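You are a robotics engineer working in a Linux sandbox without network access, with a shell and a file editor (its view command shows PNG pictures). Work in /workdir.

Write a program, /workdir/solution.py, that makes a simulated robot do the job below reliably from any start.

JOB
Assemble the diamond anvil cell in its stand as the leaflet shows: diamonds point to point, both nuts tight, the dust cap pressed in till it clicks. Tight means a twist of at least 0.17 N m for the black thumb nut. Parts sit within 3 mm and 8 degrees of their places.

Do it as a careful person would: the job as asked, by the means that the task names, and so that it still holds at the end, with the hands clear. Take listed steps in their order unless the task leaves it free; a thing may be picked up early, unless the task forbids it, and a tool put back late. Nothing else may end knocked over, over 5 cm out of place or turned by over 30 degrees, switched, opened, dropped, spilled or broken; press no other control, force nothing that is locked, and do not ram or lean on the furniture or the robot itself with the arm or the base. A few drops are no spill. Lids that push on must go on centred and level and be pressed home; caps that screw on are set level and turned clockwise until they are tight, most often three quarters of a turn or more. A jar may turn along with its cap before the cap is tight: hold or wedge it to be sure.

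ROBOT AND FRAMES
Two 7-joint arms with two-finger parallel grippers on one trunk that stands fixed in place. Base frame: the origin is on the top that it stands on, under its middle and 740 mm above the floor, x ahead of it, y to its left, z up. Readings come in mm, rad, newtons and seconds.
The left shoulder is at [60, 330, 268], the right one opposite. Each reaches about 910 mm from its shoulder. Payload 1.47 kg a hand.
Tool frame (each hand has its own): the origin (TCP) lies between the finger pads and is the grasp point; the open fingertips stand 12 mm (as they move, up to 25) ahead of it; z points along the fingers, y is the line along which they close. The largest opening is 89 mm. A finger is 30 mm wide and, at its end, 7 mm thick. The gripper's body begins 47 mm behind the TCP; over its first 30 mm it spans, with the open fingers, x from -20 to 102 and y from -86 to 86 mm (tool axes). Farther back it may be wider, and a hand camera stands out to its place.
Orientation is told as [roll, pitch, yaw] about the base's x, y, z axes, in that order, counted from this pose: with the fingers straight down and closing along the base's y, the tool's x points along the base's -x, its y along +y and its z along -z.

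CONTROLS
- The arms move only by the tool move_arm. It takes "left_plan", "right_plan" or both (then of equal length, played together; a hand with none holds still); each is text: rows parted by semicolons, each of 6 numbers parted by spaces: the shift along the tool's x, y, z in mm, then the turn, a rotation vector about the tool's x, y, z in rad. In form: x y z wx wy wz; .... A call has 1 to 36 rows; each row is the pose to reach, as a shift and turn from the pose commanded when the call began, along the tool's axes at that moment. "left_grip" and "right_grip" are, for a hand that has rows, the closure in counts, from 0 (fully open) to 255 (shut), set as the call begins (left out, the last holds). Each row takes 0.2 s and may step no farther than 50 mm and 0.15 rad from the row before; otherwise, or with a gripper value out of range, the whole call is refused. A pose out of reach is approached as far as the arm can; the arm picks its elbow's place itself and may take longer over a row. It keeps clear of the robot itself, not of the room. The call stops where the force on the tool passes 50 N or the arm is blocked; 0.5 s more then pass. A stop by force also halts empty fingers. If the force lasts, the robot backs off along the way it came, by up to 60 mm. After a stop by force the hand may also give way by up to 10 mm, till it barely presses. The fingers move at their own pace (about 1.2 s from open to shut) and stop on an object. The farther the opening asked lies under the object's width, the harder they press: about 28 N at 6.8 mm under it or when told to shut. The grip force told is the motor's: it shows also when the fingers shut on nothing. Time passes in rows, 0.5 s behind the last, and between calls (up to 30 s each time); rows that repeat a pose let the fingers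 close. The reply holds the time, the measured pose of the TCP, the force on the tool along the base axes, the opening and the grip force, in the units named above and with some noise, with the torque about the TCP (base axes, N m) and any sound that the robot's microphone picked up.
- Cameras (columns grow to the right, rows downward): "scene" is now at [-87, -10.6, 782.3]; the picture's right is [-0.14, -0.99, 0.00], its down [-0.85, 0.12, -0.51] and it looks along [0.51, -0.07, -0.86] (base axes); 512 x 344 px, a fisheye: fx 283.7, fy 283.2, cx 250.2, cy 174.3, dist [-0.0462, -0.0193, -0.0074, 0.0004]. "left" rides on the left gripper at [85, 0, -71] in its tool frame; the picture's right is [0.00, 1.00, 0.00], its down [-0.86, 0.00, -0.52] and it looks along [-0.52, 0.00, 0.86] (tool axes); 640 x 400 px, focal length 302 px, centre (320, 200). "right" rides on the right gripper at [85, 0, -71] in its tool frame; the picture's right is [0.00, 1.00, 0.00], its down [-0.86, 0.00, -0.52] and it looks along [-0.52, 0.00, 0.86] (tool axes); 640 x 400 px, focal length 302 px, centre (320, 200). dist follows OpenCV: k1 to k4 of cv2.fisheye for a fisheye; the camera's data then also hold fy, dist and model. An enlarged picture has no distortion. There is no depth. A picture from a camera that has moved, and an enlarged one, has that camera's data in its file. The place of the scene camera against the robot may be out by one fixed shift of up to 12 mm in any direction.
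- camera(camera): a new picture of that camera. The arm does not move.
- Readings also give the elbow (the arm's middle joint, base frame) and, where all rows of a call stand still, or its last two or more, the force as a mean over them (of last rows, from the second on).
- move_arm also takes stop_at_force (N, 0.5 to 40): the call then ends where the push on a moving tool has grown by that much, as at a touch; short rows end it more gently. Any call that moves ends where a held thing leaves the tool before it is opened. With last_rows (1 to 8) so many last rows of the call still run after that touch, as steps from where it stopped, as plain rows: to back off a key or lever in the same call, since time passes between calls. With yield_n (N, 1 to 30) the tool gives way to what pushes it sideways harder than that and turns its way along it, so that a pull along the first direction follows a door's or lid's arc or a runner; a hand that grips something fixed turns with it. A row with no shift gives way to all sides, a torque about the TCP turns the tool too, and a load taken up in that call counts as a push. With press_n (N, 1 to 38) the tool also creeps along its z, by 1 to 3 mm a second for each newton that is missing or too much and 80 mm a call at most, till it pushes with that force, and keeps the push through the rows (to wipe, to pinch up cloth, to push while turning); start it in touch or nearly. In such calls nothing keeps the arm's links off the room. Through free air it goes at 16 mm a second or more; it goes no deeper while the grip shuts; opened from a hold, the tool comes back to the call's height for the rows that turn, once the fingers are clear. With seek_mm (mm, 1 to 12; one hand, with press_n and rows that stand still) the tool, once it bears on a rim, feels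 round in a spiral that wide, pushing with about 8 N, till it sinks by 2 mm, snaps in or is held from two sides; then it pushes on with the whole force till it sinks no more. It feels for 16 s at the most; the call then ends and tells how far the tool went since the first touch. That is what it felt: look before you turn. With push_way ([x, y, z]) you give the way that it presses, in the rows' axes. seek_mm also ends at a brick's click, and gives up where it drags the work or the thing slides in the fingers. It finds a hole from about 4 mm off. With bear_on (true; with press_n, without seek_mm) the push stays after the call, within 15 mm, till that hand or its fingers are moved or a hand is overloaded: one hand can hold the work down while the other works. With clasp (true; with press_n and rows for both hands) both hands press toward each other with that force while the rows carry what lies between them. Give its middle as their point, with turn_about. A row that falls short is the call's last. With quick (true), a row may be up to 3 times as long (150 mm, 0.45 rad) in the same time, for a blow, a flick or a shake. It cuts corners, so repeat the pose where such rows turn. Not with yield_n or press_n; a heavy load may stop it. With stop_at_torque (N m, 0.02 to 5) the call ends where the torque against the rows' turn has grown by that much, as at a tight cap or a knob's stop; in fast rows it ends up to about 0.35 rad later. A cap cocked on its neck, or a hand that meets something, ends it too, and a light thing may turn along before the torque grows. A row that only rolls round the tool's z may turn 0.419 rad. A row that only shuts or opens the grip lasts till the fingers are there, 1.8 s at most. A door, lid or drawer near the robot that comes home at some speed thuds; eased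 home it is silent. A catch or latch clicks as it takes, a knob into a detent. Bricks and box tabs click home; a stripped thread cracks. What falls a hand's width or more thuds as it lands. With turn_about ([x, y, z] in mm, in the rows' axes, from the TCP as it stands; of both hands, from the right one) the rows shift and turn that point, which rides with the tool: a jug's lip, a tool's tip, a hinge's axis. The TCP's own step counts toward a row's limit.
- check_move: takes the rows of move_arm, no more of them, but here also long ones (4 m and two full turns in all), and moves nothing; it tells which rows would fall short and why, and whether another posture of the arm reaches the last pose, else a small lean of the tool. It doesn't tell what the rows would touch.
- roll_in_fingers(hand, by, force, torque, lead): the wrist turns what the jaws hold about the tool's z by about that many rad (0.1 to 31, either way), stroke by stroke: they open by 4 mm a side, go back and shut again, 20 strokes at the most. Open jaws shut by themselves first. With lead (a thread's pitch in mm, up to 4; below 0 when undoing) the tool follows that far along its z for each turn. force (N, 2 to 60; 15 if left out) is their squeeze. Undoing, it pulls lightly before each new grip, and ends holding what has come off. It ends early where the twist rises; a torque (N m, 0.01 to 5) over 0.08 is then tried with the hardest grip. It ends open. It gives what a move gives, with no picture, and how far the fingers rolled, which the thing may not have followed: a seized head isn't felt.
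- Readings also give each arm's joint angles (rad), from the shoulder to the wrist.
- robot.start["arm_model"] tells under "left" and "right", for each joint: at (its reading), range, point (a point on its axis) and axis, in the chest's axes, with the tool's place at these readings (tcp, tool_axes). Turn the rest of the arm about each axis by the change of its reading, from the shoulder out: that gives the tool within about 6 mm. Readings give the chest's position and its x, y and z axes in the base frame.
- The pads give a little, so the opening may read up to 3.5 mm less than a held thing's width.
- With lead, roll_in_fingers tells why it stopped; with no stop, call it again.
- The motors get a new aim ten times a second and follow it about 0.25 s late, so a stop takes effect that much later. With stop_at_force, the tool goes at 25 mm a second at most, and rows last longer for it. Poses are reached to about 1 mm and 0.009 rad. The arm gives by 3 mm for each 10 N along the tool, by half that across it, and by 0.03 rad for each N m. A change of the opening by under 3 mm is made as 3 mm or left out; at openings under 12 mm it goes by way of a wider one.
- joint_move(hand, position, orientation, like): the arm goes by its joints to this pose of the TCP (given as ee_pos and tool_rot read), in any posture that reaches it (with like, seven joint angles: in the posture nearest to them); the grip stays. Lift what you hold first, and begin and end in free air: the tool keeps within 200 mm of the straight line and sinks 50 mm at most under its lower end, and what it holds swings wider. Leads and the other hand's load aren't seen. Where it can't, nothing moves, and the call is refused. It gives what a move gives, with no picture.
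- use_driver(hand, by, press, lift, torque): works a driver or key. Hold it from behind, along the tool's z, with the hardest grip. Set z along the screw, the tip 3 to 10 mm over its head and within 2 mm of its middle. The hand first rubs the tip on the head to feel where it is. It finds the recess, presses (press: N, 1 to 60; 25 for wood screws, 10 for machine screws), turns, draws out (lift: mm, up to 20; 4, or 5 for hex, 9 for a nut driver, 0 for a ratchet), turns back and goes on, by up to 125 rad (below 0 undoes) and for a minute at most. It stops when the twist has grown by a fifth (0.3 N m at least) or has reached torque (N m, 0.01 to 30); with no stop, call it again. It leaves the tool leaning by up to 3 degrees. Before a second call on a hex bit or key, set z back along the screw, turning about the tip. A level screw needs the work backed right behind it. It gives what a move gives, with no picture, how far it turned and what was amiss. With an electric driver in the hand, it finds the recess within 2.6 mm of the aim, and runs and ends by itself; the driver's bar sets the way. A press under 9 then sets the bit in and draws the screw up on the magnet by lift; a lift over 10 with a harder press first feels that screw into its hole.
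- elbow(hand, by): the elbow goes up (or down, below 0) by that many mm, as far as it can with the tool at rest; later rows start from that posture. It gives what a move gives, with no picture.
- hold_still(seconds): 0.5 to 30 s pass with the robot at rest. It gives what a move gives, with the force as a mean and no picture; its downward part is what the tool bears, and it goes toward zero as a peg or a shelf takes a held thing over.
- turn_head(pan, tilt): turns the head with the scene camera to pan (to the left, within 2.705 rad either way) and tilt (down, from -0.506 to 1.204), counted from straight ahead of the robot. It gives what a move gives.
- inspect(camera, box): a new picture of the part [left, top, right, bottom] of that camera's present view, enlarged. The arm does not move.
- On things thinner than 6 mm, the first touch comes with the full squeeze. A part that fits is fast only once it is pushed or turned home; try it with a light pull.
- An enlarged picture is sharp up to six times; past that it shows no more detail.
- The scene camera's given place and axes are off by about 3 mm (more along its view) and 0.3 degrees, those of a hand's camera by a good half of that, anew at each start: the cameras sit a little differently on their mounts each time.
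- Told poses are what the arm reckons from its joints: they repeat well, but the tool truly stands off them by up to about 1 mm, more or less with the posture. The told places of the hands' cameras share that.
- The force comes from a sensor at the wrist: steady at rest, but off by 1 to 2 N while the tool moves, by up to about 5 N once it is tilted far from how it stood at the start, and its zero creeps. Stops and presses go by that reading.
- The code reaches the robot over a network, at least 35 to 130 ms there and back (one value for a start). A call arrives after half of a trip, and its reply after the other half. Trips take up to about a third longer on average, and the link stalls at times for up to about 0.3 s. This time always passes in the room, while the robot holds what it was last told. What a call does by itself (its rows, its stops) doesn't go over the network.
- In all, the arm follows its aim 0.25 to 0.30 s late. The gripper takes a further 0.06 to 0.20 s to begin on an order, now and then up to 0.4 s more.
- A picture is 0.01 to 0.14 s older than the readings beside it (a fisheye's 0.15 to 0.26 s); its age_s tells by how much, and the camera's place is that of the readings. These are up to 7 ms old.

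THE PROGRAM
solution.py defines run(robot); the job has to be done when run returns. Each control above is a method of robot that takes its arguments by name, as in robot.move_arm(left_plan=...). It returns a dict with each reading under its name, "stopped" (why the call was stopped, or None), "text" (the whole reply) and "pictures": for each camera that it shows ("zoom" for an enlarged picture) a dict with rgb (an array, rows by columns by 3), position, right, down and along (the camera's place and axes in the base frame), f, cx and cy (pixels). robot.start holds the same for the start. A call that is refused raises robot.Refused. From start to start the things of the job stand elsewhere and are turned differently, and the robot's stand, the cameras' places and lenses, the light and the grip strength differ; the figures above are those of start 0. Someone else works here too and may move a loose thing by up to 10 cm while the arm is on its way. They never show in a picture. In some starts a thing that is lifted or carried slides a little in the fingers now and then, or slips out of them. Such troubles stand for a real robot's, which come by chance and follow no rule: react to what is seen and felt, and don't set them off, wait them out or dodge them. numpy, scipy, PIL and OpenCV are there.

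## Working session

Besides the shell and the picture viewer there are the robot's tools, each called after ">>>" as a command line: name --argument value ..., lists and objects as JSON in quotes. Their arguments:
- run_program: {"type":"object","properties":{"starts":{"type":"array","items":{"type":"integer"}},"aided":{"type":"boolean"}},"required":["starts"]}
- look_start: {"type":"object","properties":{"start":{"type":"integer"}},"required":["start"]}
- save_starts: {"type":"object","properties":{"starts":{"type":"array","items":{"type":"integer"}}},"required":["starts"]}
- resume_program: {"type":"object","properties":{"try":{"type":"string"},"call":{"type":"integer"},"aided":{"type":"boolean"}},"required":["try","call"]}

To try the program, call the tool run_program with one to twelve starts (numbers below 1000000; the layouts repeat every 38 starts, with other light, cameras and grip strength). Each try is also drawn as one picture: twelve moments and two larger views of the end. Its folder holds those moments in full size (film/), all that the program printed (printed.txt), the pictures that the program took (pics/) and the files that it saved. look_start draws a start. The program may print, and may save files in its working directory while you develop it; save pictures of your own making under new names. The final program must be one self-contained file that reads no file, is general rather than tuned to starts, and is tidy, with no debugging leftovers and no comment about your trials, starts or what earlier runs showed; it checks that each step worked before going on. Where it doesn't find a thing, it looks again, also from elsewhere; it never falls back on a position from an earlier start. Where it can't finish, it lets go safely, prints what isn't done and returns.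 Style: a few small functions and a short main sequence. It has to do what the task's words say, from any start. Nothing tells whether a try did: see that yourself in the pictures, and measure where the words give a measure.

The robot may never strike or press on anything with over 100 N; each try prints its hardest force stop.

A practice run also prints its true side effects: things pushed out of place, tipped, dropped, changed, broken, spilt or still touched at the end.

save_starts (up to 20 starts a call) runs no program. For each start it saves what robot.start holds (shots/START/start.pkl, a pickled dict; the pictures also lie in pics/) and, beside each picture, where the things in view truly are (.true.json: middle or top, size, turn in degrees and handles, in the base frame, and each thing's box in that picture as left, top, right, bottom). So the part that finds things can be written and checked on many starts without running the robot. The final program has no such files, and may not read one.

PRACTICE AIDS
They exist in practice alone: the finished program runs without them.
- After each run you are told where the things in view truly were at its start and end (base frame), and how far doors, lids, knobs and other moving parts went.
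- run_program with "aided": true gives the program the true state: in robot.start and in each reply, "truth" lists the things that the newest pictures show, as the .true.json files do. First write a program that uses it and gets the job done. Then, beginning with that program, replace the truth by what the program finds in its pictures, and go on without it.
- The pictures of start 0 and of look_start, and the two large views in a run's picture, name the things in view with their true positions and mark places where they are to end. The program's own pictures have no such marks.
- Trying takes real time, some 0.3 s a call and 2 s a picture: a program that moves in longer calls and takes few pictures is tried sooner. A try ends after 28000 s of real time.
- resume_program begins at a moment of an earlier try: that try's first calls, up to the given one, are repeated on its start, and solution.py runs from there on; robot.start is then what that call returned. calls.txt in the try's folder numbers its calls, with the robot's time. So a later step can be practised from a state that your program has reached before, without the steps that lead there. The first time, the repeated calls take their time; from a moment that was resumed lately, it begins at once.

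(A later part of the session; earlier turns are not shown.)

>>> run_program --starts '[130,131,132,133,134,135,136,137,138,139,140,141]' --aided true

```text
start 130: the program ran to its end; ended at 1938 s after 939 calls; force stops 0; side effects: none; picture: runs/047_start130/film.png
truly, at the start (base frame, mm): blue loading stand middle [339.0, -50.0, 13.0], turned -68.0 degrees; studded platen middle [354.0, 164.0, 46.0], turned -126.0 degrees; drilled platen middle [222.0, 173.0, 14.0], turned 66.0 degrees; diamond anvil middle [298.0, -231.0, 18.0], turned 86.0 degrees; copper gasket ring middle [203.0, -178.0, 15.0], turned -104.0 degrees; guide pin middle [357.0, -186.0, 38.0], turned 86.0 degrees; blue spring stack middle [341.0, -321.0, 13.0], turned -50.0 degrees; guide pin middle [354.0, -234.0, 38.0], turned 86.0 degrees; black thumb nut middle [387.0, -232.0, 16.0], turned -9.0 degrees; black thumb nut middle [375.0, -373.0, 8.0], turned -109.0 degrees; sponge middle [487.0, -592.0, 126.0]; anvil cell leaflet middle [562.0, -42.0, 133.0], turned -85.0 degrees; lint-free cloth middle [294.0, -579.0, 111.0], its own corners [[385.0, -648.0, 111.0], [364.0, -492.0, 112.0], [208.0, -511.0, 113.0], [229.0, -667.0, 111.0]], 100% lying open; sponge middle [597.0, -599.0, 126.0]; anvil board middle [288.0, -254.0, 11.0], turned -94.0 degrees; platen board middle [295.0, 139.0, 4.0], turned -101.0 degrees
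truly, at the end (base frame, mm): blue loading stand middle [339.0, -50.0, 13.0], turned -68.0 degrees; studded platen middle [339.0, -50.0, 57.0], turned 112.0 degrees; drilled platen middle [340.0, -50.0, 71.0], turned 111.0 degrees; diamond anvil middle [340.0, -51.0, 60.0], turned 171.0 degrees; guide pin middle [361.0, -59.0, 52.0], turned -142.0 degrees; blue spring stack middle [352.0, -82.0, 82.0], turned -140.0 degrees; guide pin middle [318.0, -41.0, 52.0], turned 127.0 degrees; blue spring stack middle [327.0, -18.0, 82.0], turned 38.0 degrees; black thumb nut middle [352.0, -82.0, 94.0], turned -24.0 degrees; black thumb nut middle [327.0, -19.0, 94.0], turned -90.0 degrees; red dust cap middle [340.0, -50.0, 81.0], turned -165.0 degrees; lint-free cloth middle [294.0, -579.0, 111.0], its own corners [[385.0, -648.0, 111.0], [364.0, -492.0, 112.0], [208.0, -511.0, 113.0], [229.0, -667.0, 111.0]], 100% lying open; sponge middle [487.0, -592.0, 126.0]; blue lab t-shirt middle [514.0, 346.0, 48.0], its own corners (two of the hem, then the upper outer ends) [[512.0, 440.0, 8.0], [532.0, 334.0, 6.0], [389.0, 434.0, 16.0], [578.0, 411.0, 5.0]], the middle of its top edge [474.0, 237.0, 8.0], 12% lying open; laundry basket middle [491.0, 339.0, 45.0], turned 176.0 degrees; platen board middle [295.0, 139.0, 4.0], turned -101.0 degrees

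start 131: the program ran to its end; ended at 3474 s after 1613 calls; force stops 0; side effects: none; picture: runs/047_start131/film.png
truly, at the start (base frame, mm): blue loading stand middle [375.0, -76.0, 13.0], turned -75.0 degrees; studded platen middle [386.0, 90.0, 46.0], turned 140.0 degrees; drilled platen middle [226.0, 173.0, 11.0], turned -76.0 degrees; copper gasket ring middle [264.0, -249.0, 15.0], turned 40.0 degrees; guide pin middle [382.0, -213.0, 38.0], turned 86.0 degrees; blue spring stack middle [421.0, -319.0, 7.0], turned -95.0 degrees; guide pin middle [379.0, -261.0, 38.0], turned 86.0 degrees; blue spring stack middle [428.0, -228.0, 5.0], turned 122.0 degrees; black thumb nut middle [376.0, -309.0, 16.0], turned 86.0 degrees; black thumb nut middle [389.0, -393.0, 11.0], turned -156.0 degrees; anvil cell leaflet middle [575.0, -45.0, 133.0], turned -92.0 degrees; sponge middle [511.0, -620.0, 126.0]; lint-free cloth middle [318.0, -605.0, 111.0], its own corners [[408.0, -675.0, 111.0], [388.0, -519.0, 112.0], [232.0, -536.0, 113.0], [252.0, -692.0, 111.0]], 100% lying open; sponge middle [621.0, -627.0, 126.0]; platen board middle [340.0, 109.0, 4.0], turned -94.0 degrees; anvil board middle [314.0, -280.0, 11.0], turned -94.0 degrees
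truly, at the end (base frame, mm): blue loading stand middle [374.0, -76.0, 13.0], turned -75.0 degrees; studded platen middle [374.0, -76.0, 57.0], turned -74.0 degrees; drilled platen middle [226.0, 173.0, 11.0], turned -76.0 degrees; copper gasket ring middle [375.0, -75.0, 52.0], turned 9.0 degrees; guide pin middle [382.0, -213.0, 38.0], turned 86.0 degrees; blue spring stack middle [421.0, -319.0, 7.0], turned -95.0 degrees; guide pin middle [379.0, -261.0, 38.0], turned 86.0 degrees; blue spring stack middle [428.0, -228.0, 5.0], turned 122.0 degrees; black thumb nut middle [376.0, -309.0, 16.0], turned 86.0 degrees; black thumb nut middle [389.0, -393.0, 11.0], turned -156.0 degrees; red dust cap middle [240.0, -399.0, 9.0], turned 172.0 degrees; lint-free cloth middle [318.0, -605.0, 111.0], its own corners [[408.0, -675.0, 111.0], [388.0, -519.0, 112.0], [232.0, -536.0, 113.0], [252.0, -692.0, 111.0]], 100% lying open; sponge middle [511.0, -620.0, 126.0]; blue lab t-shirt middle [542.0, 319.0, 48.0], its own corners (two of the hem, then the upper outer ends) [[541.0, 413.0, 8.0], [561.0, 307.0, 6.0], [419.0, 407.0, 16.0], [607.0, 384.0, 5.0]], the middle of its top edge [502.0, 210.0, 8.0], 12% lying open; laundry basket middle [519.0, 312.0, 45.0], turned 176.0 degrees; platen board middle [340.0, 109.0, 4.0], turned -94.0 degrees

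start 132: the program ran to its end; ended at 2554 s after 1228 calls; force stops 0; side effects: none; picture: runs/047_start132/film.png
truly, at the start (base frame, mm): blue loading stand middle [335.0, -133.0, 13.0], turned 19.0 degrees; diamond anvil middle [278.0, -276.0, 16.0], turned -175.0 degrees; studded platen middle [334.0, 10.0, 46.0], turned -27.0 degrees; drilled platen middle [165.0, -37.0, 11.0], turned 123.0 degrees; diamond anvil middle [295.0, -306.0, 18.0], turned 94.0 degrees; copper gasket ring middle [214.0, -224.0, 11.0], turned -17.0 degrees; guide pin middle [347.0, -254.0, 38.0], turned 94.0 degrees; blue spring stack middle [315.0, -258.0, 13.0], turned -35.0 degrees; guide pin middle [351.0, -302.0, 38.0], turned 94.0 degrees; blue spring stack middle [403.0, -340.0, 5.0], turned -68.0 degrees; black thumb nut middle [400.0, -435.0, 8.0], turned -142.0 degrees; black thumb nut middle [330.0, -435.0, 11.0], turned -12.0 degrees; anvil cell leaflet middle [547.0, -51.0, 133.0], turned -88.0 degrees; platen board middle [264.0, 60.0, 4.0], turned -81.0 degrees; lint-free cloth middle [340.0, -651.0, 111.0], its own corners [[439.0, -707.0, 111.0], [397.0, -556.0, 112.0], [245.0, -595.0, 113.0], [287.0, -747.0, 111.0]], 100% lying open; sponge middle [533.0, -638.0, 126.0]
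truly, at the end (base frame, mm): blue loading stand middle [335.0, -133.0, 13.0], turned 19.0 degrees; brass rocker middle [335.0, -132.0, 33.0], turned 97.0 degrees; studded platen middle [335.0, -132.0, 57.0], turned 19.0 degrees; drilled platen middle [335.0, -131.0, 71.0], turned 19.0 degrees; guide pin middle [345.0, -111.0, 52.0], turned 64.0 degrees; blue spring stack middle [367.0, -120.0, 82.0], turned -62.0 degrees; guide pin middle [325.0, -153.0, 52.0], turned 136.0 degrees; blue spring stack middle [303.0, -143.0, 82.0], turned -3.0 degrees; black thumb nut middle [303.0, -143.0, 94.0], turned -149.0 degrees; black thumb nut middle [367.0, -121.0, 94.0], turned -86.0 degrees; red dust cap middle [335.0, -131.0, 81.0], turned 108.0 degrees; blue lab t-shirt middle [430.0, 295.0, 48.0], its own corners (two of the hem, then the upper outer ends) [[415.0, 388.0, 8.0], [450.0, 286.0, 6.0], [295.0, 365.0, 16.0], [484.0, 369.0, 5.0]], the middle of its top edge [406.0, 182.0, 8.0], 12% lying open; lint-free cloth middle [340.0, -651.0, 111.0], its own corners [[439.0, -707.0, 111.0], [397.0, -556.0, 112.0], [245.0, -595.0, 113.0], [287.0, -747.0, 111.0]], 100% lying open; laundry basket middle [408.0, 285.0, 45.0], turned -176.0 degrees; sponge middle [533.0, -638.0, 126.0]; anvil board middle [289.0, -330.0, 11.0], turned -86.0 degrees
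truly, parts that move: mounting parts cabinet beam stops drawer slides from 0 (shut) to 115 (open) mm: 0 at the start, 0 to 0 on the way, 0 at the end; top sample archive drawer slides from 0 (shut) to 365 (open) mm: 0 at the start, 0 to 0 on the way, 0 at the end

start 133: the program ran to its end; ended at 2215 s after 1053 calls; force stops 0; side effects: none; picture: runs/047_start133/film.png
truly, at the start (base frame, mm): blue loading stand middle [279.0, -23.0, 13.0], turned -28.0 degrees; diamond anvil middle [287.0, -130.0, 8.0], turned 8.0 degrees; studded platen middle [339.0, 140.0, 46.0], turned 109.0 degrees; drilled platen middle [215.0, 169.0, 14.0], turned -17.0 degrees; diamond anvil middle [274.0, -218.0, 18.0], turned 89.0 degrees; guide pin middle [331.0, -172.0, 38.0], turned 89.0 degrees; blue spring stack middle [373.0, -336.0, 7.0], turned -95.0 degrees; guide pin middle [330.0, -220.0, 38.0], turned 89.0 degrees; blue spring stack middle [276.0, -354.0, 5.0], turned -17.0 degrees; black thumb nut middle [297.0, -172.0, 16.0], turned 126.0 degrees; black thumb nut middle [280.0, -276.0, 16.0], turned 108.0 degrees; anvil cell leaflet middle [542.0, -23.0, 133.0], turned -91.0 degrees; anvil board middle [266.0, -242.0, 11.0], turned -91.0 degrees; lint-free cloth middle [286.0, -566.0, 111.0], its own corners [[379.0, -632.0, 111.0], [352.0, -477.0, 112.0], [197.0, -502.0, 113.0], [224.0, -657.0, 111.0]], 100% lying open; platen board middle [270.0, 147.0, 4.0], turned -87.0 degrees; sponge middle [479.0, -572.0, 126.0]
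truly, at the end (base frame, mm): blue loading stand middle [279.0, -24.0, 13.0], turned -28.0 degrees; brass rocker middle [279.0, -23.0, 33.0], turned 152.0 degrees; studded platen middle [279.0, -24.0, 57.0], turned 152.0 degrees; drilled platen middle [215.0, 169.0, 14.0], turned -17.0 degrees; diamond anvil middle [279.0, -23.0, 61.0], turned -96.0 degrees; copper gasket ring middle [279.0, -23.0, 52.0], turned -24.0 degrees; guide pin middle [359.0, -45.0, 4.0], turned 166.0 degrees; blue spring stack middle [373.0, -336.0, 7.0], turned -95.0 degrees; guide pin middle [330.0, -220.0, 38.0], turned 89.0 degrees; blue spring stack middle [276.0, -354.0, 5.0], turned -17.0 degrees; black thumb nut middle [297.0, -172.0, 16.0], turned 126.0 degrees; black thumb nut middle [280.0, -276.0, 16.0], turned 108.0 degrees; red dust cap middle [211.0, -379.0, 9.0], turned -103.0 degrees; lint-free cloth middle [286.0, -566.0, 111.0], its own corners [[379.0, -632.0, 111.0], [352.0, -477.0, 112.0], [197.0, -502.0, 113.0], [224.0, -657.0, 111.0]], 100% lying open; sponge middle [479.0, -572.0, 126.0]; blue lab t-shirt middle [466.0, 367.0, 48.0], its own corners (two of the hem, then the upper outer ends) [[460.0, 461.0, 8.0], [485.0, 356.0, 6.0], [338.0, 450.0, 16.0], [527.0, 435.0, 5.0]], the middle of its top edge [431.0, 257.0, 8.0], 12% lying open

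start 134: the program ran to its end; ended at 2061 s after 982 calls; force stops 0; side effects: none; picture: runs/047_start134/film.png
truly, at the start (base frame, mm): blue loading stand middle [325.0, -23.0, 13.0], turned 22.0 degrees; studded platen middle [307.0, 172.0, 46.0], turned -21.0 degrees; drilled platen middle [167.0, 44.0, 11.0], turned -23.0 degrees; copper gasket ring middle [172.0, -221.0, 15.0], turned 43.0 degrees; black thumb nut middle [366.0, -293.0, 16.0], turned -7.0 degrees; black thumb nut middle [387.0, -365.0, 12.0], turned -127.0 degrees; anvil cell leaflet middle [527.0, -13.0, 133.0], turned -90.0 degrees; sponge middle [500.0, -573.0, 126.0]; lint-free cloth middle [307.0, -579.0, 111.0], its own corners [[404.0, -639.0, 111.0], [367.0, -486.0, 112.0], [214.0, -520.0, 113.0], [251.0, -673.0, 111.0]], 100% lying open; sponge middle [610.0, -569.0, 126.0]; service report middle [558.0, -771.0, 110.0], its own corners [[445.0, -711.0, 110.0], [463.0, -858.0, 110.0], [672.0, -831.0, 110.0], [653.0, -684.0, 111.0]], 100% lying open; lint-free cloth middle [315.0, -779.0, 111.0], its own corners [[404.0, -850.0, 114.0], [386.0, -694.0, 111.0], [230.0, -709.0, 112.0], [248.0, -865.0, 111.0]], 100% lying open; anvil board middle [268.0, -257.0, 11.0], turned -88.0 degrees; platen board middle [252.0, 133.0, 4.0], turned -88.0 degrees; blue lab t-shirt middle [431.0, 363.0, 48.0], its own corners (two of the hem, then the upper outer ends) [[419.0, 457.0, 8.0], [450.0, 353.0, 6.0], [298.0, 438.0, 16.0], [488.0, 435.0, 5.0]], the middle of its top edge [403.0, 251.0, 8.0], 12% lying open; laundry basket middle [409.0, 354.0, 45.0], turned -178.0 degrees
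truly, at the end (base frame, mm): blue loading stand middle [325.0, -23.0, 13.0], turned 22.0 degrees; brass rocker middle [326.0, -22.0, 33.0], turned -164.0 degrees; studded platen middle [326.0, -22.0, 57.0], turned 22.0 degrees; drilled platen middle [326.0, -21.0, 71.0], turned 22.0 degrees; diamond anvil middle [326.0, -21.0, 60.0], turned 135.0 degrees; guide pin middle [335.0, 0.0, 52.0], turned 54.0 degrees; blue spring stack middle [357.0, -10.0, 82.0], turned -116.0 degrees; guide pin middle [317.0, -43.0, 52.0], turned 128.0 degrees; blue spring stack middle [294.0, -34.0, 82.0], turned 111.0 degrees; black thumb nut middle [357.0, -9.0, 94.0], turned -2.0 degrees; black thumb nut middle [294.0, -35.0, 94.0], turned 113.0 degrees; red dust cap middle [326.0, -21.0, 81.0], turned 16.0 degrees; lint-free cloth middle [307.0, -579.0, 111.0], its own corners [[404.0, -639.0, 111.0], [367.0, -486.0, 112.0], [214.0, -520.0, 113.0], [251.0, -673.0, 111.0]], 100% lying open; blue lab t-shirt middle [431.0, 363.0, 48.0], its own corners (two of the hem, then the upper outer ends) [[419.0, 457.0, 8.0], [450.0, 353.0, 6.0], [298.0, 438.0, 16.0], [488.0, 435.0, 5.0]], the middle of its top edge [403.0, 251.0, 8.0], 12% lying open; laundry basket middle [409.0, 354.0, 45.0], turned -178.0 degrees; sponge middle [500.0, -573.0, 126.0]

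start 135: the program ran to its end; ended at 3095 s after 1457 calls; force stops 0; side effects: dac smalls tipped; picture: runs/047_start135/film.png
truly, at the start (base frame, mm): blue loading stand middle [280.0, -86.0, 13.0], turned -115.0 degrees; studded platen middle [352.0, 62.0, 46.0], turned 174.0 degrees; drilled platen middle [243.0, 121.0, 14.0], turned 112.0 degrees; copper gasket ring middle [241.0, -278.0, 15.0], turned 94.0 degrees; guide pin middle [367.0, -235.0, 38.0], turned 86.0 degrees; blue spring stack middle [397.0, -285.0, 13.0], turned -66.0 degrees; guide pin middle [363.0, -283.0, 38.0], turned 86.0 degrees; black thumb nut middle [359.0, -331.0, 16.0], turned 86.0 degrees; black thumb nut middle [406.0, -355.0, 8.0], turned -173.0 degrees; sponge middle [492.0, -643.0, 126.0]; lint-free cloth middle [299.0, -626.0, 111.0], its own corners [[389.0, -697.0, 111.0], [370.0, -541.0, 112.0], [214.0, -557.0, 113.0], [232.0, -713.0, 111.0]], 100% lying open; sponge middle [601.0, -651.0, 126.0]; anvil cell leaflet middle [574.0, -110.0, 133.0], turned -100.0 degrees; anvil board middle [297.0, -302.0, 11.0], turned -94.0 degrees; platen board middle [319.0, 93.0, 4.0], turned -88.0 degrees; service report middle [526.0, -846.0, 110.0], its own corners [[420.0, -773.0, 110.0], [422.0, -921.0, 110.0], [632.0, -919.0, 110.0], [630.0, -771.0, 111.0]], 100% lying open
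truly, at the end (base frame, mm): blue loading stand middle [280.0, -86.0, 13.0], turned -115.0 degrees; studded platen middle [280.0, -86.0, 57.0], turned 65.0 degrees; drilled platen middle [243.0, 121.0, 14.0], turned 112.0 degrees; diamond anvil middle [280.0, -86.0, 61.0], turned 116.0 degrees; copper gasket ring middle [280.0, -86.0, 52.0], turned 112.0 degrees; black thumb nut middle [367.0, -332.0, 8.0], turned -101.0 degrees; black thumb nut middle [420.0, -364.0, 8.0], turned 174.0 degrees; red dust cap middle [153.0, -418.0, 9.0], turned 33.0 degrees; lint-free cloth middle [299.0, -626.0, 111.0], its own corners [[389.0, -697.0, 111.0], [370.0, -541.0, 112.0], [214.0, -557.0, 113.0], [232.0, -713.0, 111.0]], 100% lying open; sponge middle [492.0, -643.0, 126.0]; blue lab t-shirt middle [532.0, 295.0, 48.0], its own corners (two of the hem, then the upper outer ends) [[531.0, 390.0, 7.0], [550.0, 283.0, 6.0], [409.0, 385.0, 16.0], [597.0, 360.0, 5.0]], the middle of its top edge [491.0, 187.0, 8.0], 12% lying open; laundry basket middle [509.0, 289.0, 45.0], turned 176.0 degrees; anvil board middle [284.0, -363.0, 31.0], turned 107.0 degrees; platen board middle [319.0, 93.0, 4.0], turned -88.0 degrees; sponge middle [601.0, -651.0, 126.0]; lint-free cloth middle [283.0, -825.0, 111.0], its own corners [[364.0, -906.0, 114.0], [365.0, -749.0, 111.0], [207.0, -746.0, 112.0], [207.0, -903.0, 111.0]], 100% lying open
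truly, parts that move: mounting parts cabinet spare drawer slides from 0 (shut) to 115 (open) mm: 0 at the start, 0 to 0 on the way, 0 at the end

start 136: the program ran to its end; ended at 2183 s after 1030 calls; force stops 0; side effects: none; picture: runs/047_start136/film.png
truly, at the start (base frame, mm): blue loading stand middle [317.0, -41.0, 13.0], turned -167.0 degrees; studded platen middle [251.0, 216.0, 43.0], turned 0.0 degrees; drilled platen middle [322.0, 99.0, 14.0], turned -120.0 degrees; diamond anvil middle [356.0, -228.0, 18.0], turned 92.0 degrees; guide pin middle [410.0, -178.0, 38.0], turned 92.0 degrees; blue spring stack middle [381.0, -138.0, 5.0], turned 9.0 degrees; guide pin middle [411.0, -226.0, 38.0], turned 92.0 degrees; blue spring stack middle [346.0, -278.0, 13.0], turned 94.0 degrees; black thumb nut middle [413.0, -274.0, 16.0], turned 92.0 degrees; black thumb nut middle [438.0, -140.0, 9.0], turned 47.0 degrees; anvil cell leaflet middle [621.0, -20.0, 133.0], turned -89.0 degrees; anvil board middle [348.0, -252.0, 11.0], turned -88.0 degrees; platen board middle [344.0, 141.0, 4.0], turned -85.0 degrees; lint-free cloth middle [383.0, -574.0, 111.0], its own corners [[480.0, -636.0, 111.0], [445.0, -482.0, 112.0], [291.0, -514.0, 113.0], [326.0, -668.0, 111.0]], 100% lying open; blue lab t-shirt middle [519.0, 366.0, 48.0], its own corners (two of the hem, then the upper outer ends) [[509.0, 460.0, 8.0], [539.0, 356.0, 6.0], [388.0, 443.0, 16.0], [577.0, 437.0, 5.0]], the middle of its top edge [490.0, 254.0, 8.0], 12% lying open; sponge middle [577.0, -571.0, 126.0]
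truly, at the end (base frame, mm): blue loading stand middle [317.0, -41.0, 13.0], turned -167.0 degrees; brass rocker middle [318.0, -40.0, 33.0], turned -105.0 degrees; studded platen middle [318.0, -40.0, 57.0], turned -167.0 degrees; drilled platen middle [318.0, -40.0, 71.0], turned 12.0 degrees; diamond anvil middle [318.0, -40.0, 60.0], turned -166.0 degrees; guide pin middle [331.0, -20.0, 52.0], turned -69.0 degrees; blue spring stack middle [352.0, -33.0, 82.0], turned 53.0 degrees; guide pin middle [306.0, -60.0, 52.0], turned 72.0 degrees; blue spring stack middle [285.0, -47.0, 82.0], turned 78.0 degrees; black thumb nut middle [351.0, -33.0, 94.0], turned 83.0 degrees; black thumb nut middle [285.0, -47.0, 94.0], turned 52.0 degrees; red dust cap middle [318.0, -40.0, 81.0], turned -53.0 degrees; lint-free cloth middle [383.0, -574.0, 111.0], its own corners [[480.0, -636.0, 111.0], [445.0, -482.0, 112.0], [291.0, -514.0, 113.0], [326.0, -668.0, 111.0]], 100% lying open; blue lab t-shirt middle [519.0, 366.0, 48.0], its own corners (two of the hem, then the upper outer ends) [[509.0, 460.0, 8.0], [539.0, 356.0, 6.0], [388.0, 443.0, 16.0], [577.0, 437.0, 5.0]], the middle of its top edge [490.0, 254.0, 8.0], 12% lying open; laundry basket middle [497.0, 357.0, 45.0], turned -178.0 degrees; sponge middle [577.0, -571.0, 126.0]

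start 137: the program ran to its end; ended at 2842 s after 1329 calls; force stops 0; side effects: none; picture: runs/047_start137/film.png
truly, at the start (base frame, mm): blue loading stand middle [384.0, -40.0, 13.0], turned -88.0 degrees; brass rocker middle [299.0, -182.0, 14.0], turned 93.0 degrees; diamond anvil middle [326.0, -232.0, 16.0], turned 58.0 degrees; studded platen middle [403.0, 100.0, 46.0], turned -94.0 degrees; drilled platen middle [235.0, 217.0, 11.0], turned 18.0 degrees; diamond anvil middle [357.0, -228.0, 18.0], turned 93.0 degrees; copper gasket ring middle [254.0, -228.0, 15.0], turned -72.0 degrees; guide pin middle [410.0, -177.0, 38.0], turned 93.0 degrees; blue spring stack middle [372.0, -140.0, 5.0], turned 104.0 degrees; guide pin middle [413.0, -225.0, 38.0], turned 93.0 degrees; blue spring stack middle [345.0, -308.0, 13.0], turned 71.0 degrees; black thumb nut middle [462.0, -222.0, 12.0], turned 96.0 degrees; black thumb nut middle [453.0, -159.0, 11.0], turned -77.0 degrees; red dust cap middle [286.0, -304.0, 17.0], turned -53.0 degrees; anvil cell leaflet middle [603.0, -54.0, 133.0], turned -85.0 degrees; platen board middle [330.0, 138.0, 4.0], turned -87.0 degrees
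truly, at the end (base frame, mm): blue loading stand middle [384.0, -40.0, 13.0], turned -88.0 degrees; brass rocker middle [385.0, -40.0, 33.0], turned 125.0 degrees; studded platen middle [385.0, -40.0, 57.0], turned 92.0 degrees; drilled platen middle [385.0, -40.0, 71.0], turned 91.0 degrees; diamond anvil middle [386.0, -40.0, 60.0], turned 171.0 degrees; guide pin middle [402.0, -56.0, 52.0], turned -13.0 degrees; blue spring stack middle [386.0, -74.0, 82.0], turned -130.0 degrees; guide pin middle [368.0, -24.0, 52.0], turned 121.0 degrees; blue spring stack middle [383.0, -5.0, 82.0], turned 141.0 degrees; black thumb nut middle [383.0, -6.0, 94.0], turned 54.0 degrees; black thumb nut middle [386.0, -74.0, 94.0], turned 132.0 degrees; red dust cap middle [385.0, -40.0, 81.0], turned 31.0 degrees; lint-free cloth middle [393.0, -573.0, 111.0], its own corners [[491.0, -632.0, 111.0], [452.0, -480.0, 112.0], [299.0, -516.0, 113.0], [338.0, -668.0, 111.0]], 100% lying open; blue lab t-shirt middle [506.0, 370.0, 48.0], its own corners (two of the hem, then the upper outer ends) [[494.0, 464.0, 8.0], [526.0, 360.0, 6.0], [373.0, 443.0, 16.0], [563.0, 442.0, 5.0]], the middle of its top edge [480.0, 258.0, 8.0], 12% lying open; laundry basket middle [484.0, 361.0, 45.0], turned -177.0 degrees; sponge middle [586.0, -565.0, 126.0]

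start 138: the program ran to its end; ended at 2245 s after 1080 calls; force stops 0; side effects: none; picture: runs/047_start138/film.png
truly, at the start (base frame, mm): blue loading stand middle [240.0, -169.0, 13.0], turned 176.0 degrees; studded platen middle [341.0, -42.0, 46.0], turned -177.0 degrees; drilled platen middle [180.0, 84.0, 6.0], turned -117.0 degrees; diamond anvil middle [282.0, -342.0, 18.0], turned 86.0 degrees; copper gasket ring middle [167.0, -314.0, 12.0], turned 34.0 degrees; guide pin middle [341.0, -298.0, 38.0], turned 86.0 degrees; blue spring stack middle [283.0, -479.0, 5.0], turned -137.0 degrees; guide pin middle [337.0, -346.0, 38.0], turned 86.0 degrees; blue spring stack middle [305.0, -286.0, 13.0], turned 94.0 degrees; black thumb nut middle [372.0, -467.0, 11.0], turned 40.0 degrees; black thumb nut middle [369.0, -357.0, 16.0], turned -92.0 degrees; sponge middle [468.0, -705.0, 126.0]; lint-free cloth middle [275.0, -689.0, 111.0], its own corners [[366.0, -760.0, 111.0], [346.0, -604.0, 112.0], [190.0, -621.0, 113.0], [210.0, -777.0, 111.0]], 100% lying open; anvil cell leaflet middle [545.0, -191.0, 133.0], turned -92.0 degrees; sponge middle [578.0, -712.0, 126.0]; anvil board middle [272.0, -365.0, 11.0], turned -94.0 degrees
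truly, at the end (base frame, mm): blue loading stand middle [240.0, -169.0, 13.0], turned 176.0 degrees; brass rocker middle [241.0, -168.0, 33.0], turned -15.0 degrees; studded platen middle [241.0, -168.0, 57.0], turned 176.0 degrees; drilled platen middle [241.0, -168.0, 71.0], turned -5.0 degrees; copper gasket ring middle [241.0, -168.0, 52.0], turned 0.0 degrees; guide pin middle [259.0, -153.0, 52.0], turned -109.0 degrees; blue spring stack middle [207.0, -165.0, 82.0], turned 142.0 degrees; guide pin middle [224.0, -184.0, 52.0], turned 101.0 degrees; blue spring stack middle [275.0, -171.0, 82.0], turned 18.0 degrees; black thumb nut middle [207.0, -166.0, 94.0], turned 10.0 degrees; black thumb nut middle [275.0, -171.0, 94.0], turned -45.0 degrees; red dust cap middle [241.0, -168.0, 81.0], turned -158.0 degrees; lint-free cloth middle [275.0, -689.0, 111.0], its own corners [[366.0, -760.0, 111.0], [346.0, -604.0, 112.0], [190.0, -621.0, 113.0], [210.0, -777.0, 111.0]], 100% lying open; blue lab t-shirt middle [502.0, 234.0, 48.0], its own corners (two of the hem, then the upper outer ends) [[501.0, 328.0, 8.0], [521.0, 222.0, 6.0], [379.0, 322.0, 16.0], [567.0, 298.0, 5.0]], the middle of its top edge [462.0, 125.0, 8.0], 12% lying open; laundry basket middle [479.0, 227.0, 45.0], turned 176.0 degrees; sponge middle [468.0, -705.0, 126.0]

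start 139: the program ran to its end; ended at 2146 s after 1024 calls; force stops 0; side effects: none; picture: runs/047_start139/film.png
truly, at the start (base frame, mm): blue loading stand middle [298.0, -113.0, 13.0], turned 114.0 degrees; brass rocker middle [271.0, -225.0, 11.0], turned 19.0 degrees; studded platen middle [378.0, 76.0, 46.0], turned -41.0 degrees; drilled platen middle [248.0, 63.0, 14.0], turned -51.0 degrees; diamond anvil middle [324.0, -310.0, 18.0], turned 87.0 degrees; copper gasket ring middle [342.0, -237.0, 15.0], turned 98.0 degrees; guide pin middle [382.0, -265.0, 38.0], turned 87.0 degrees; blue spring stack middle [412.0, -363.0, 13.0], turned -22.0 degrees; guide pin middle [380.0, -313.0, 38.0], turned 87.0 degrees; blue spring stack middle [299.0, -388.0, 13.0], turned 24.0 degrees; black thumb nut middle [426.0, -306.0, 10.0], turned -41.0 degrees; black thumb nut middle [419.0, -421.0, 9.0], turned 37.0 degrees; lint-free cloth middle [323.0, -658.0, 111.0], its own corners [[414.0, -727.0, 111.0], [392.0, -571.0, 112.0], [236.0, -591.0, 113.0], [258.0, -746.0, 111.0]], 100% lying open; anvil cell leaflet middle [575.0, -103.0, 133.0], turned -94.0 degrees; sponge middle [516.0, -670.0, 126.0]; platen board middle [338.0, 57.0, 4.0], turned -96.0 degrees
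truly, at the end (base frame, mm): blue loading stand middle [298.0, -113.0, 13.0], turned 114.0 degrees; studded platen middle [298.0, -114.0, 57.0], turned -66.0 degrees; drilled platen middle [299.0, -113.0, 71.0], turned -67.0 degrees; guide pin middle [320.0, -122.0, 52.0], turned 128.0 degrees; blue spring stack middle [312.0, -144.0, 82.0], turned -174.0 degrees; guide pin middle [277.0, -105.0, 52.0], turned 129.0 degrees; blue spring stack middle [285.0, -82.0, 82.0], turned -140.0 degrees; black thumb nut middle [285.0, -82.0, 94.0], turned 113.0 degrees; black thumb nut middle [312.0, -145.0, 94.0], turned -52.0 degrees; red dust cap middle [299.0, -113.0, 81.0], turned -49.0 degrees; lint-free cloth middle [323.0, -658.0, 111.0], its own corners [[414.0, -727.0, 111.0], [392.0, -571.0, 112.0], [236.0, -591.0, 113.0], [258.0, -746.0, 111.0]], 100% lying open; blue lab t-shirt middle [536.0, 268.0, 48.0], its own corners (two of the hem, then the upper outer ends) [[533.0, 363.0, 8.0], [554.0, 257.0, 6.0], [411.0, 355.0, 16.0], [599.0, 334.0, 5.0]], the middle of its top edge [497.0, 159.0, 8.0], 12% lying open; sponge middle [516.0, -670.0, 126.0]; laundry basket middle [513.0, 261.0, 45.0], turned 177.0 degrees; anvil board middle [314.0, -334.0, 11.0], turned -93.0 degrees; platen board middle [338.0, 57.0, 4.0], turned -96.0 degrees

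start 140: the program ran to its end; ended at 2833 s after 1341 calls; force stops 0; side effects: none; picture: runs/047_start140/film.png
truly, at the start (base frame, mm): blue loading stand middle [328.0, -122.0, 13.0], turned 26.0 degrees; diamond anvil middle [318.0, -275.0, 16.0], turned 90.0 degrees; studded platen middle [242.0, 128.0, 44.0], turned -150.0 degrees; drilled platen middle [204.0, 14.0, 13.0], turned 163.0 degrees; diamond anvil middle [318.0, -323.0, 18.0], turned 90.0 degrees; guide pin middle [374.0, -275.0, 38.0], turned 90.0 degrees; blue spring stack middle [401.0, -269.0, 13.0], turned -59.0 degrees; guide pin middle [374.0, -323.0, 38.0], turned 90.0 degrees; blue spring stack middle [422.0, -397.0, 5.0], turned 119.0 degrees; black thumb nut middle [348.0, -426.0, 16.0], turned 57.0 degrees; black thumb nut middle [426.0, -440.0, 8.0], turned 139.0 degrees; lint-free cloth middle [336.0, -671.0, 111.0], its own corners [[430.0, -735.0, 111.0], [400.0, -580.0, 112.0], [246.0, -608.0, 113.0], [276.0, -762.0, 111.0]], 100% lying open; sponge middle [529.0, -673.0, 126.0]; anvil cell leaflet middle [582.0, -93.0, 133.0], turned -85.0 degrees; sponge middle [639.0, -673.0, 126.0]; anvil board middle [310.0, -347.0, 11.0], turned -90.0 degrees
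truly, at the end (base frame, mm): blue loading stand middle [328.0, -122.0, 13.0], turned 26.0 degrees; studded platen middle [329.0, -122.0, 57.0], turned -155.0 degrees; drilled platen middle [329.0, -121.0, 71.0], turned 25.0 degrees; guide pin middle [337.0, -100.0, 52.0], turned 76.0 degrees; blue spring stack middle [360.0, -108.0, 82.0], turned -79.0 degrees; guide pin middle [321.0, -143.0, 52.0], turned 74.0 degrees; blue spring stack middle [298.0, -136.0, 82.0], turned 88.0 degrees; black thumb nut middle [359.0, -107.0, 94.0], turned 79.0 degrees; black thumb nut middle [298.0, -136.0, 94.0], turned -67.0 degrees; red dust cap middle [329.0, -121.0, 81.0], turned 133.0 degrees; lint-free cloth middle [336.0, -671.0, 111.0], its own corners [[430.0, -735.0, 111.0], [400.0, -580.0, 112.0], [246.0, -608.0, 113.0], [276.0, -762.0, 111.0]], 100% lying open; blue lab t-shirt middle [499.0, 265.0, 48.0], its own corners (two of the hem, then the upper outer ends) [[491.0, 360.0, 8.0], [518.0, 255.0, 6.0], [370.0, 346.0, 16.0], [559.0, 335.0, 5.0]], the middle of its top edge [466.0, 155.0, 8.0], 12% lying open; laundry basket middle [477.0, 257.0, 45.0], turned 180.0 degrees; sponge middle [529.0, -673.0, 126.0]; anvil board middle [310.0, -347.0, 11.0], turned -90.0 degrees; platen board middle [311.0, 43.0, 4.0], turned -90.0 degrees
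truly, parts that move: mounting parts cabinet spare drawer slides from 0 (shut) to 115 (open) mm: 0 at the start, 0 to 0 on the way, 0 at the end

start 141: the program ran to its end; ended at 3359 s after 1671 calls; force stops 0; side effects: none; picture: runs/047_start141/film.png
truly, at the start (base frame, mm): blue loading stand middle [373.0, -41.0, 13.0], turned 13.0 degrees; brass rocker middle [225.0, -263.0, 11.0], turned 72.0 degrees; diamond anvil middle [300.0, -205.0, 16.0], turned 108.0 degrees; studded platen middle [390.0, 137.0, 46.0], turned 90.0 degrees; drilled platen middle [223.0, 61.0, 12.0], turned 74.0 degrees; diamond anvil middle [339.0, -229.0, 18.0], turned 90.0 degrees; copper gasket ring middle [255.0, -166.0, 15.0], turned -45.0 degrees; guide pin middle [395.0, -182.0, 38.0], turned 90.0 degrees; blue spring stack middle [438.0, -351.0, 5.0], turned -93.0 degrees; guide pin middle [395.0, -230.0, 38.0], turned 90.0 degrees; blue spring stack middle [355.0, -264.0, 13.0], turned 69.0 degrees; black thumb nut middle [325.0, -366.0, 8.0], turned -16.0 degrees; black thumb nut middle [450.0, -279.0, 12.0], turned -84.0 degrees; anvil cell leaflet middle [573.0, 5.0, 133.0], turned -90.0 degrees; anvil board middle [330.0, -253.0, 11.0], turned -90.0 degrees; lint-free cloth middle [355.0, -577.0, 111.0], its own corners [[450.0, -641.0, 111.0], [420.0, -487.0, 112.0], [265.0, -514.0, 113.0], [295.0, -668.0, 111.0]], 100% lying open
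truly, at the end (base frame, mm): blue loading stand middle [373.0, -41.0, 13.0], turned 13.0 degrees; studded platen middle [373.0, -41.0, 57.0], turned -167.0 degrees; drilled platen middle [374.0, -40.0, 71.0], turned -167.0 degrees; diamond anvil middle [373.0, -39.0, 60.0], turned -143.0 degrees; guide pin middle [386.0, -21.0, 52.0], turned -31.0 degrees; blue spring stack middle [340.0, -47.0, 82.0], turned 14.0 degrees; guide pin middle [361.0, -60.0, 52.0], turned -180.0 degrees; blue spring stack middle [406.0, -32.0, 82.0], turned 52.0 degrees; black thumb nut middle [340.0, -48.0, 94.0], turned -46.0 degrees; black thumb nut middle [407.0, -33.0, 94.0], turned 110.0 degrees; red dust cap middle [374.0, -40.0, 81.0], turned -87.0 degrees; lint-free cloth middle [355.0, -577.0, 111.0], its own corners [[450.0, -641.0, 111.0], [420.0, -487.0, 112.0], [265.0, -514.0, 113.0], [295.0, -668.0, 111.0]], 100% lying open; blue lab t-shirt middle [521.0, 359.0, 48.0], its own corners (two of the hem, then the upper outer ends) [[513.0, 453.0, 8.0], [540.0, 349.0, 6.0], [392.0, 440.0, 16.0], [581.0, 428.0, 5.0]], the middle of its top edge [488.0, 248.0, 8.0], 12% lying open; laundry basket middle [498.0, 351.0, 45.0], turned 180.0 degrees; sponge middle [549.0, -579.0, 126.0]; platen board middle [332.0, 137.0, 4.0], turned -90.0 degrees
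```

```bash
cd /workdir; ./rep 047; for s in 131 133 135; do echo == $s; grep -E 'nudge|take_hold|^!!|DROP|set_down' runs/047_start$s/log.txt | cut -c1-170 | tail -42 | head -36; done
```

```text
047_start130: 3 2 2 2 2 1 1 2 2 1 1 1 1 2 3 3 2 3 2 3 1 1  | 0 undone | end t 1938.4 real 2603 cpu 261
047_start131: 5 1 1 2 1 1 1 1 2 1 1 2 5 1 2 1 5 1  | 12 undone | end t 3474.3 real 4128 cpu 944
047_start132: 5 2 1 1 2 2 2 2 1 1 1 3 2 2 3 4 7 2 4 1 1  | 0 undone | end t 2553.6 real 3321 cpu 373
047_start133: 3 1 1 2 2 2 1 1 3 1 1 1 1 1 1 2 1 1 1 2 1 1 1 2 1 1 1 2 1 1  | 11 undone | end t 2214.8 real 2890 cpu 556
047_start134: 2 2 2 2 1 1 1 1 2 2 1 1 1 2 1 1 1 1 2 4 3 2 4 2 2 1 1  | 0 undone | end t 2060.8 real 2748 cpu 285
047_start135: 2 4 3 1 1 1 2 2 2 1 4 1 1 11 1  | 11 undone | end t 3094.9 real 4021 cpu 988
047_start136: 2 2 1 1 3 1 1 2 1 1 1 1 4 1 1 2 2 2 3 3 2 2 2 2 1 1  | 0 undone | end t 2182.8 real 2838 cpu 309
047_start137: 3 1 1 2 1 1 3 2 2 1 1 1 1 1 1 2 1 1 1 4 1 1 1 1 1 1 2 2 2 2 3 5 2 2 1 1  | 0 undone | end t 2841.5 real 3707 cpu 508
047_start138: 2 3 1 1 3 2 1 1 2 1 1 2 2 2 4 3 2 5 2 3 1 1  | 0 undone | end t 2245.2 real 2961 cpu 322
047_start139: 3 1 1 1 1 2 2 1 1 3 2 1 1 2 2 2 3 3 2 3 2 3 1 1  | 0 undone | end t 2146.1 real 2833 cpu 282
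047_start140: 3 1 1 4 2 2 2 2 1 1 1 2 2 3 3 2 8 2 5 1 1  | 0 undone | end t 2833.0 real 3508 cpu 462
047_start141: 3 3 1 1 2 1 3 2 1 1 1 1 1 1 4 1 3 1 1 2 1 1 1 2 1 1 1 1 2 4 2 6 4 2 5 1 1  | 0 undone | end t 3358.6 real 4065 cpu 491
runs/047_start130: 2 tight, 1 snap, leant 0, thud 0 | 1 studded platen: dropped;1 guide pin: dropped;1 drilled platen: dropped;2 spring stack: dropped;1 thumb nut: dropped;1 SHIFT;1 dust cap: the stand is not where it was;
runs/047_start131: 0 tight, 0 snap, leant 0, thud 0 | 1 studded platen: dropped;1 studded platen: it is not in sight;1 studded platen: it has slipped from the fingers;1 SHIFT;1 brass rocker: the stand is not where it was;1 diamond anvil: dropped;1 diamond anvil: it has slipped from the fingers;1 copper gasket: dropped;12 diamond anvil: it is not in sight;1 Not done: place diamond a
runs/047_start132: 2 tight, 1 snap, leant 0, thud 1 | 1 SHIFT;2 studded platen: it has slipped from the fingers;1 studded platen: dropped;1 brass rocker: it has slipped from the fingers;1 diamond anvil: dropped;1 guide pin: dropped;1 spring stack: dropped;1 thumb nut: dropped;2 thumb nut: the fingers did not get down to it;2 dust cap: it has slipped from the fingers;
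runs/047_start133: 0 tight, 0 snap, leant 0, thud 0 | 1 studded platen: dropped;1 brass rocker: dropped;1 diamond anvil: dropped;1 guide pin: dropped;6 guide pin: the fingers did not get down to it;1 guide pin: the fingers did not close on it;2 guide pin: the fingers did not get down to it;2 Not done: place guide pin;1 Not done: place drilled platen;2 Not done: place spring stack;2
runs/047_start134: 2 tight, 1 snap, leant 0, thud 0 | 1 studded platen: the stand is not in sight;1 diamond anvil: it is not in sight;1 diamond anvil: dropped;1 guide pin: dropped;1 drilled platen: dropped;1 spring stack: dropped;1 SHIFT;1 spring stack: dropped;
runs/047_start135: 0 tight, 0 snap, leant 0, thud 0 | 1 SHIFT;1 diamond anvil: the stand is not where it was;1 diamond anvil: the fingers did not close on it;1 diamond anvil: dropped;1 diamond anvil: it is not in sight;12 guide pin: it is not in sight;2 Not done: place guide pin;1 Not done: place drilled platen;2 Not done: place spring stack;2 Not done: place thumb nut;2 Not done: 
runs/047_start136: 3 tight, 1 snap, leant 0, thud 0 | 1 diamond anvil: dropped;1 copper gasket: dropped;1 SHIFT;1 diamond anvil: dropped;1 diamond anvil: it has slipped from the fingers;1 guide pin: dropped;2 spring stack: dropped;
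runs/047_start137: 3 tight, 1 snap, leant 0, thud 0 | 1 studded platen: dropped;1 brass rocker: dropped;1 diamond anvil: dropped;1 guide pin: dropped;4 guide pin: the fingers did not get down to it;1 guide pin: dropped;1 guide pin: it has moved in the fingers;1 SHIFT;1 thumb nut: the stand is not where it was;
runs/047_start138: 3 tight, 1 snap, leant 0, thud 0 | 2 diamond anvil: dropped;1 guide pin: dropped;1 spring stack: it is not in sight;2 spring stack: dropped;1 SHIFT;1 thumb nut: dropped;1 thumb nut: it is not in sight;
runs/047_start139: 2 tight, 1 snap, leant 0, thud 0 | 1 studded platen: dropped;1 brass rocker: dropped;1 brass rocker: the fingers did not get down to it;1 copper gasket: dropped;1 SHIFT;1 guide pin: dropped;2 spring stack: dropped;
runs/047_start140: 3 tight, 1 snap, leant 0, thud 0 | 1 studded platen: dropped;1 brass rocker: dropped;1 guide pin: dropped;1 SHIFT;1 spring stack: the stand is not where it was;1 spring stack: dropped;1 thumb nut: dropped;4 thumb nut: it is not in sight;1 dust cap: dropped;
runs/047_start141: 2 tight, 1 snap, leant 0, thud 1 | 1 studded platen: dropped;1 diamond anvil: dropped;1 diamond anvil: it has slipped from the fingers;1 diamond anvil: dropped;2 diamond anvil: the fingers did not get down to it;1 diamond anvil: it has slipped from the fingers;1 guide pin: it is not in sight;1 guide pin: dropped;1 drilled platen: dropped;1 spring stack: it is not
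== 131
    take_hold right cost 2.7 [427.8  21.3  72. ] lean [-0.1  0. ] yaw 17  hold phi 0 at [  0. -34.  72.] w6 direct True 0s
!! SHIFT
    take_hold right cost 6.3 [ 197.6 -194.2   34.5] lean [-15.  -22.6] yaw -128  hold phi 15 at [ 5.3  0.  27.5] w22 direct True 6s
!! brass rocker: the stand is not where it was
    set_down right cost 0.1 [304.6   1.6  33.7] lean [-13.    7.5] yaw -120  2s
    take_hold right cost 0.3 [308.6   4.5  31.8] lean [0. 0.] yaw -90  hold phi 0 at [ 0.   0.  25.5] w22 direct True 1s
    take_hold right cost 30.3 [ 323.2 -164.5   33.4] lean [-11.1 -13. ] yaw 50  hold phi 180 at [-12.    0.   25.5] w16 direct False 2s
    set_down right cost 26.3 [261.3 -47.4  27.5] lean [-65.  -37.5] yaw 120  2s
  DROP at [293.6 -96.5  71.4]
!! diamond anvil: dropped
    take_hold right cost 27.5 [ 316.8 -243.6   40.7] lean [-13.6  -6.3] yaw -65  hold phi 165 at [-9.3  0.  24.5] w16 direct False 4s
    set_down right cost 23.8 [252.9 -54.3  27.3] lean [-56.3 -32.5] yaw 120  2s
!! diamond anvil: it has slipped from the fingers
    take_hold right cost 1.1 [ 317.7 -139.    34.3] lean [0. 0.] yaw 6  hold phi 0 at [ 0.   0.  26.5] w16 direct True 1s
    take_hold right cost 0.5 [ 271.9 -246.4   37.5] lean [0. 0.] yaw -159  hold phi 0 at [-9.   0.  22.1] w24 direct True 1s
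  DROP at [344.8 -87.  139.2]
!! copper gasket: dropped
    take_hold right cost 0.9 [ 301.7 -114.1   29.3] lean [-0. -0.] yaw -6  hold phi 0 at [ 0.   0.  22.1] w24 direct True 1s
!! diamond anvil: it is not in sight
!! diamond anvil: it is not in sight
!! diamond anvil: it is not in sight
!! diamond anvil: it is not in sight
!! diamond anvil: it is not in sight
!! diamond anvil: it is not in sight
!! diamond anvil: it is not in sight
!! diamond anvil: it is not in sight
!! diamond anvil: it is not in sight
!! diamond anvil: it is not in sight
!! diamond anvil: it is not in sight
!! diamond anvil: it is not in sight
!! Not done: place diamond anvil
!! Not done: place guide pin
!! Not done: place guide pin
!! Not done: place drilled platen
!! Not done: place spring stack
!! Not done: place spring stack
== 133
    take_hold right cost -0.4 [ 274.2 -217.9   44.3] lean [0. 0.] yaw -147  hold phi 0 at [ 0.   0.  25.5] w16 direct True 2s
  DROP at [ 265.5 -101.3  120. ]
!! diamond anvil: dropped
    take_hold right cost 12.6 [ 276.3 -122.9   31.9] lean [-3.8 14.5] yaw 105  hold phi 90 at [-10.    0.   24.5] w16 direct False 3s
    set_down right cost 4.2 [304.9 110.4  37.1] lean [56.3 32.5] yaw -60  1s
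    take_hold left cost 2.3 [294.7 139.7  43.1] lean [-3.1  3.7] yaw 108  hold phi 15 at [12.3  0.  26.5] w16 direct True 10s
    take_hold right cost -0.2 [ 331.3 -171.    81.6] lean [0. 0.] yaw -157  hold phi 0 at [ 0.   0.  43.2] w8 direct True 2s
  DROP at [352.7 -70.5 110.9]
!! guide pin: dropped
    take_hold right cost 37.9 [357.8 -76.2  24.7] lean [46.9  0.6] yaw -110  hold phi 45 at [ 7.3  0.  36.5] w8 direct True 3s
!! guide pin: the fingers did not get down to it
    take_hold right cost 40.0 [356.5 -79.   22.5] lean [32.7  6. ] yaw -108  hold phi 60 at [19.9  0.  33.2] w8 direct True 3s
!! guide pin: the fingers did not get down to it
    nudge right cost 31.3 [362.4 -49.6  33.2] lean [9.9 5.7] yaw 120  0s
    take_hold right cost 44.0 [357.8 -76.5  24.1] lean [46.9  0.6] yaw -110  hold phi 45 at [ 7.3  0.  36.5] w8 direct True 3s
!! guide pin: the fingers did not get down to it
    take_hold right cost 45.7 [354.9 -85.1  21.9] lean [18.2 10.6] yaw 74  hold phi 75 at [-34.2   0.   27.7] w8 direct True 3s
!! guide pin: the fingers did not get down to it
    nudge right cost 31.4 [359.8 -44.9  34. ] lean [0. 0.] yaw 135  0s
    take_hold right cost 45.9 [359.  -86.2  19.9] lean [22.2 24.7] yaw 72  hold phi 75 at [-34.2   0.   27.7] w8 direct True 3s
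!! guide pin: the fingers did not get down to it
    take_hold right cost 46.0 [356.7 -79.1  22.5] lean [32.7  6. ] yaw -108  hold phi 60 at [19.9  0.  33.2] w8 direct True 3s
!! guide pin: the fingers did not get down to it
    nudge right cost 31.3 [362.2 -49.3  33.4] lean [9.9 5.7] yaw 120  0s
    take_hold right cost 46.1 [359.5 -73.7  28.1] lean [ 3.6 14.6] yaw -104  hold phi 90 at [28.   0.  24.2] w8 direct False 3s
!! guide pin: the fingers did not close on it
    take_hold right cost 50.2 [356.5 -76.2  25.2] lean [46.9  0.6] yaw -110  hold phi 45 at [ 7.3  0.  38. ] w8 direct True 2s
!! guide pin: the fingers did not get down to it
    nudge right cost 31.4 [361.1 -48.3  33. ] lean [9.9 5.7] yaw 120  0s
    take_hold right cost 51.7 [353.6 -84.1  21.5] lean [18.2 10.6] yaw 74  hold phi 75 at [-34.2   0.   27.7] w8 direct True 2s
!! guide pin: the fingers did not get down to it
!! Not done: place guide pin
!! Not done: place guide pin
!! Not done: place drilled platen
!! Not done: place spring stack
!! Not done: place spring stack
== 135
    set_down right cost 18.3 [ 184.  -152.8   31.4] lean [-5.  0.] yaw 90  1s
    take_hold right cost 10.6 [ 184.  -140.8   29.5] lean [-15.   -0.1] yaw -90  hold phi 75 at [-10.    0.   24.8] w16 direct False 3s
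    set_down right cost 3.4 [188.4  57.9  32.8] lean [ 0. 50.] yaw 0  2s
    take_hold left cost 0.6 [181.9  57.5  32.2] lean [0. 0.] yaw 107  hold phi 0 at [ 0.   0.  25.5] w16 direct True 1s
!! diamond anvil: the stand is not where it was
    set_down left cost -0.2 [208.2 -40.4  32.2] lean [0. 0.] yaw 105  2s
    take_hold right cost 0.2 [208.5 -39.8  33. ] lean [0. 0.] yaw -113  hold phi 0 at [ 0.   0.  25.5] w16 direct True 1s
!! diamond anvil: the fingers did not close on it
    take_hold right cost -0.4 [185.7  15.8  32.9] lean [-0.  0.] yaw -109  hold phi 0 at [ 0.   0.  25.5] w16 direct True 1s
    take_hold right cost 1.9 [ 236.7 -283.1   39.4] lean [-11.   10.2] yaw -133  hold phi 15 at [12.4  0.  22. ] w24 direct True 8s
    take_hold right cost -0.5 [ 307.2 -278.5   44.3] lean [0. 0.] yaw -165  hold phi 0 at [ 0.   0.  25.5] w16 direct True 1s
  DROP at [280.4 -85.7 118. ]
!! diamond anvil: dropped
!! diamond anvil: it is not in sight
    take_hold left cost 36.1 [497.9 137.6  27.2] lean [ 46.5 -37.9] yaw -129  hold phi 90 at [-6.  -0.  26.5] w14 direct False 1s
    set_down left cost 18.1 [371.9 114.1  41.2] lean [ 3.5 -3.5] yaw 45  3s
    take_hold left cost 10.7 [385.1 113.1  39.6] lean [0. 0.] yaw 136  hold phi 90 at [-10.    0.   23.5] w16 direct False 3s
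    set_down left cost 5.0 [ 372.8 -122.7   27.7] lean [-56.3  32.5] yaw 60  2s
    take_hold right cost 3.2 [ 354.2 -143.    35.3] lean [-2.3 -3.6] yaw -135  hold phi 15 at [12.3  0.  26.5] w16 direct True 8s
!! guide pin: it is not in sight
!! guide pin: it is not in sight
!! guide pin: it is not in sight
!! guide pin: it is not in sight
!! guide pin: it is not in sight
!! guide pin: it is not in sight
!! guide pin: it is not in sight
!! guide pin: it is not in sight
!! guide pin: it is not in sight
!! guide pin: it is not in sight
!! guide pin: it is not in sight
!! guide pin: it is not in sight
!! Not done: place guide pin
!! Not done: place guide pin
!! Not done: place drilled platen
!! Not done: place spring stack
!! Not done: place spring stack
```

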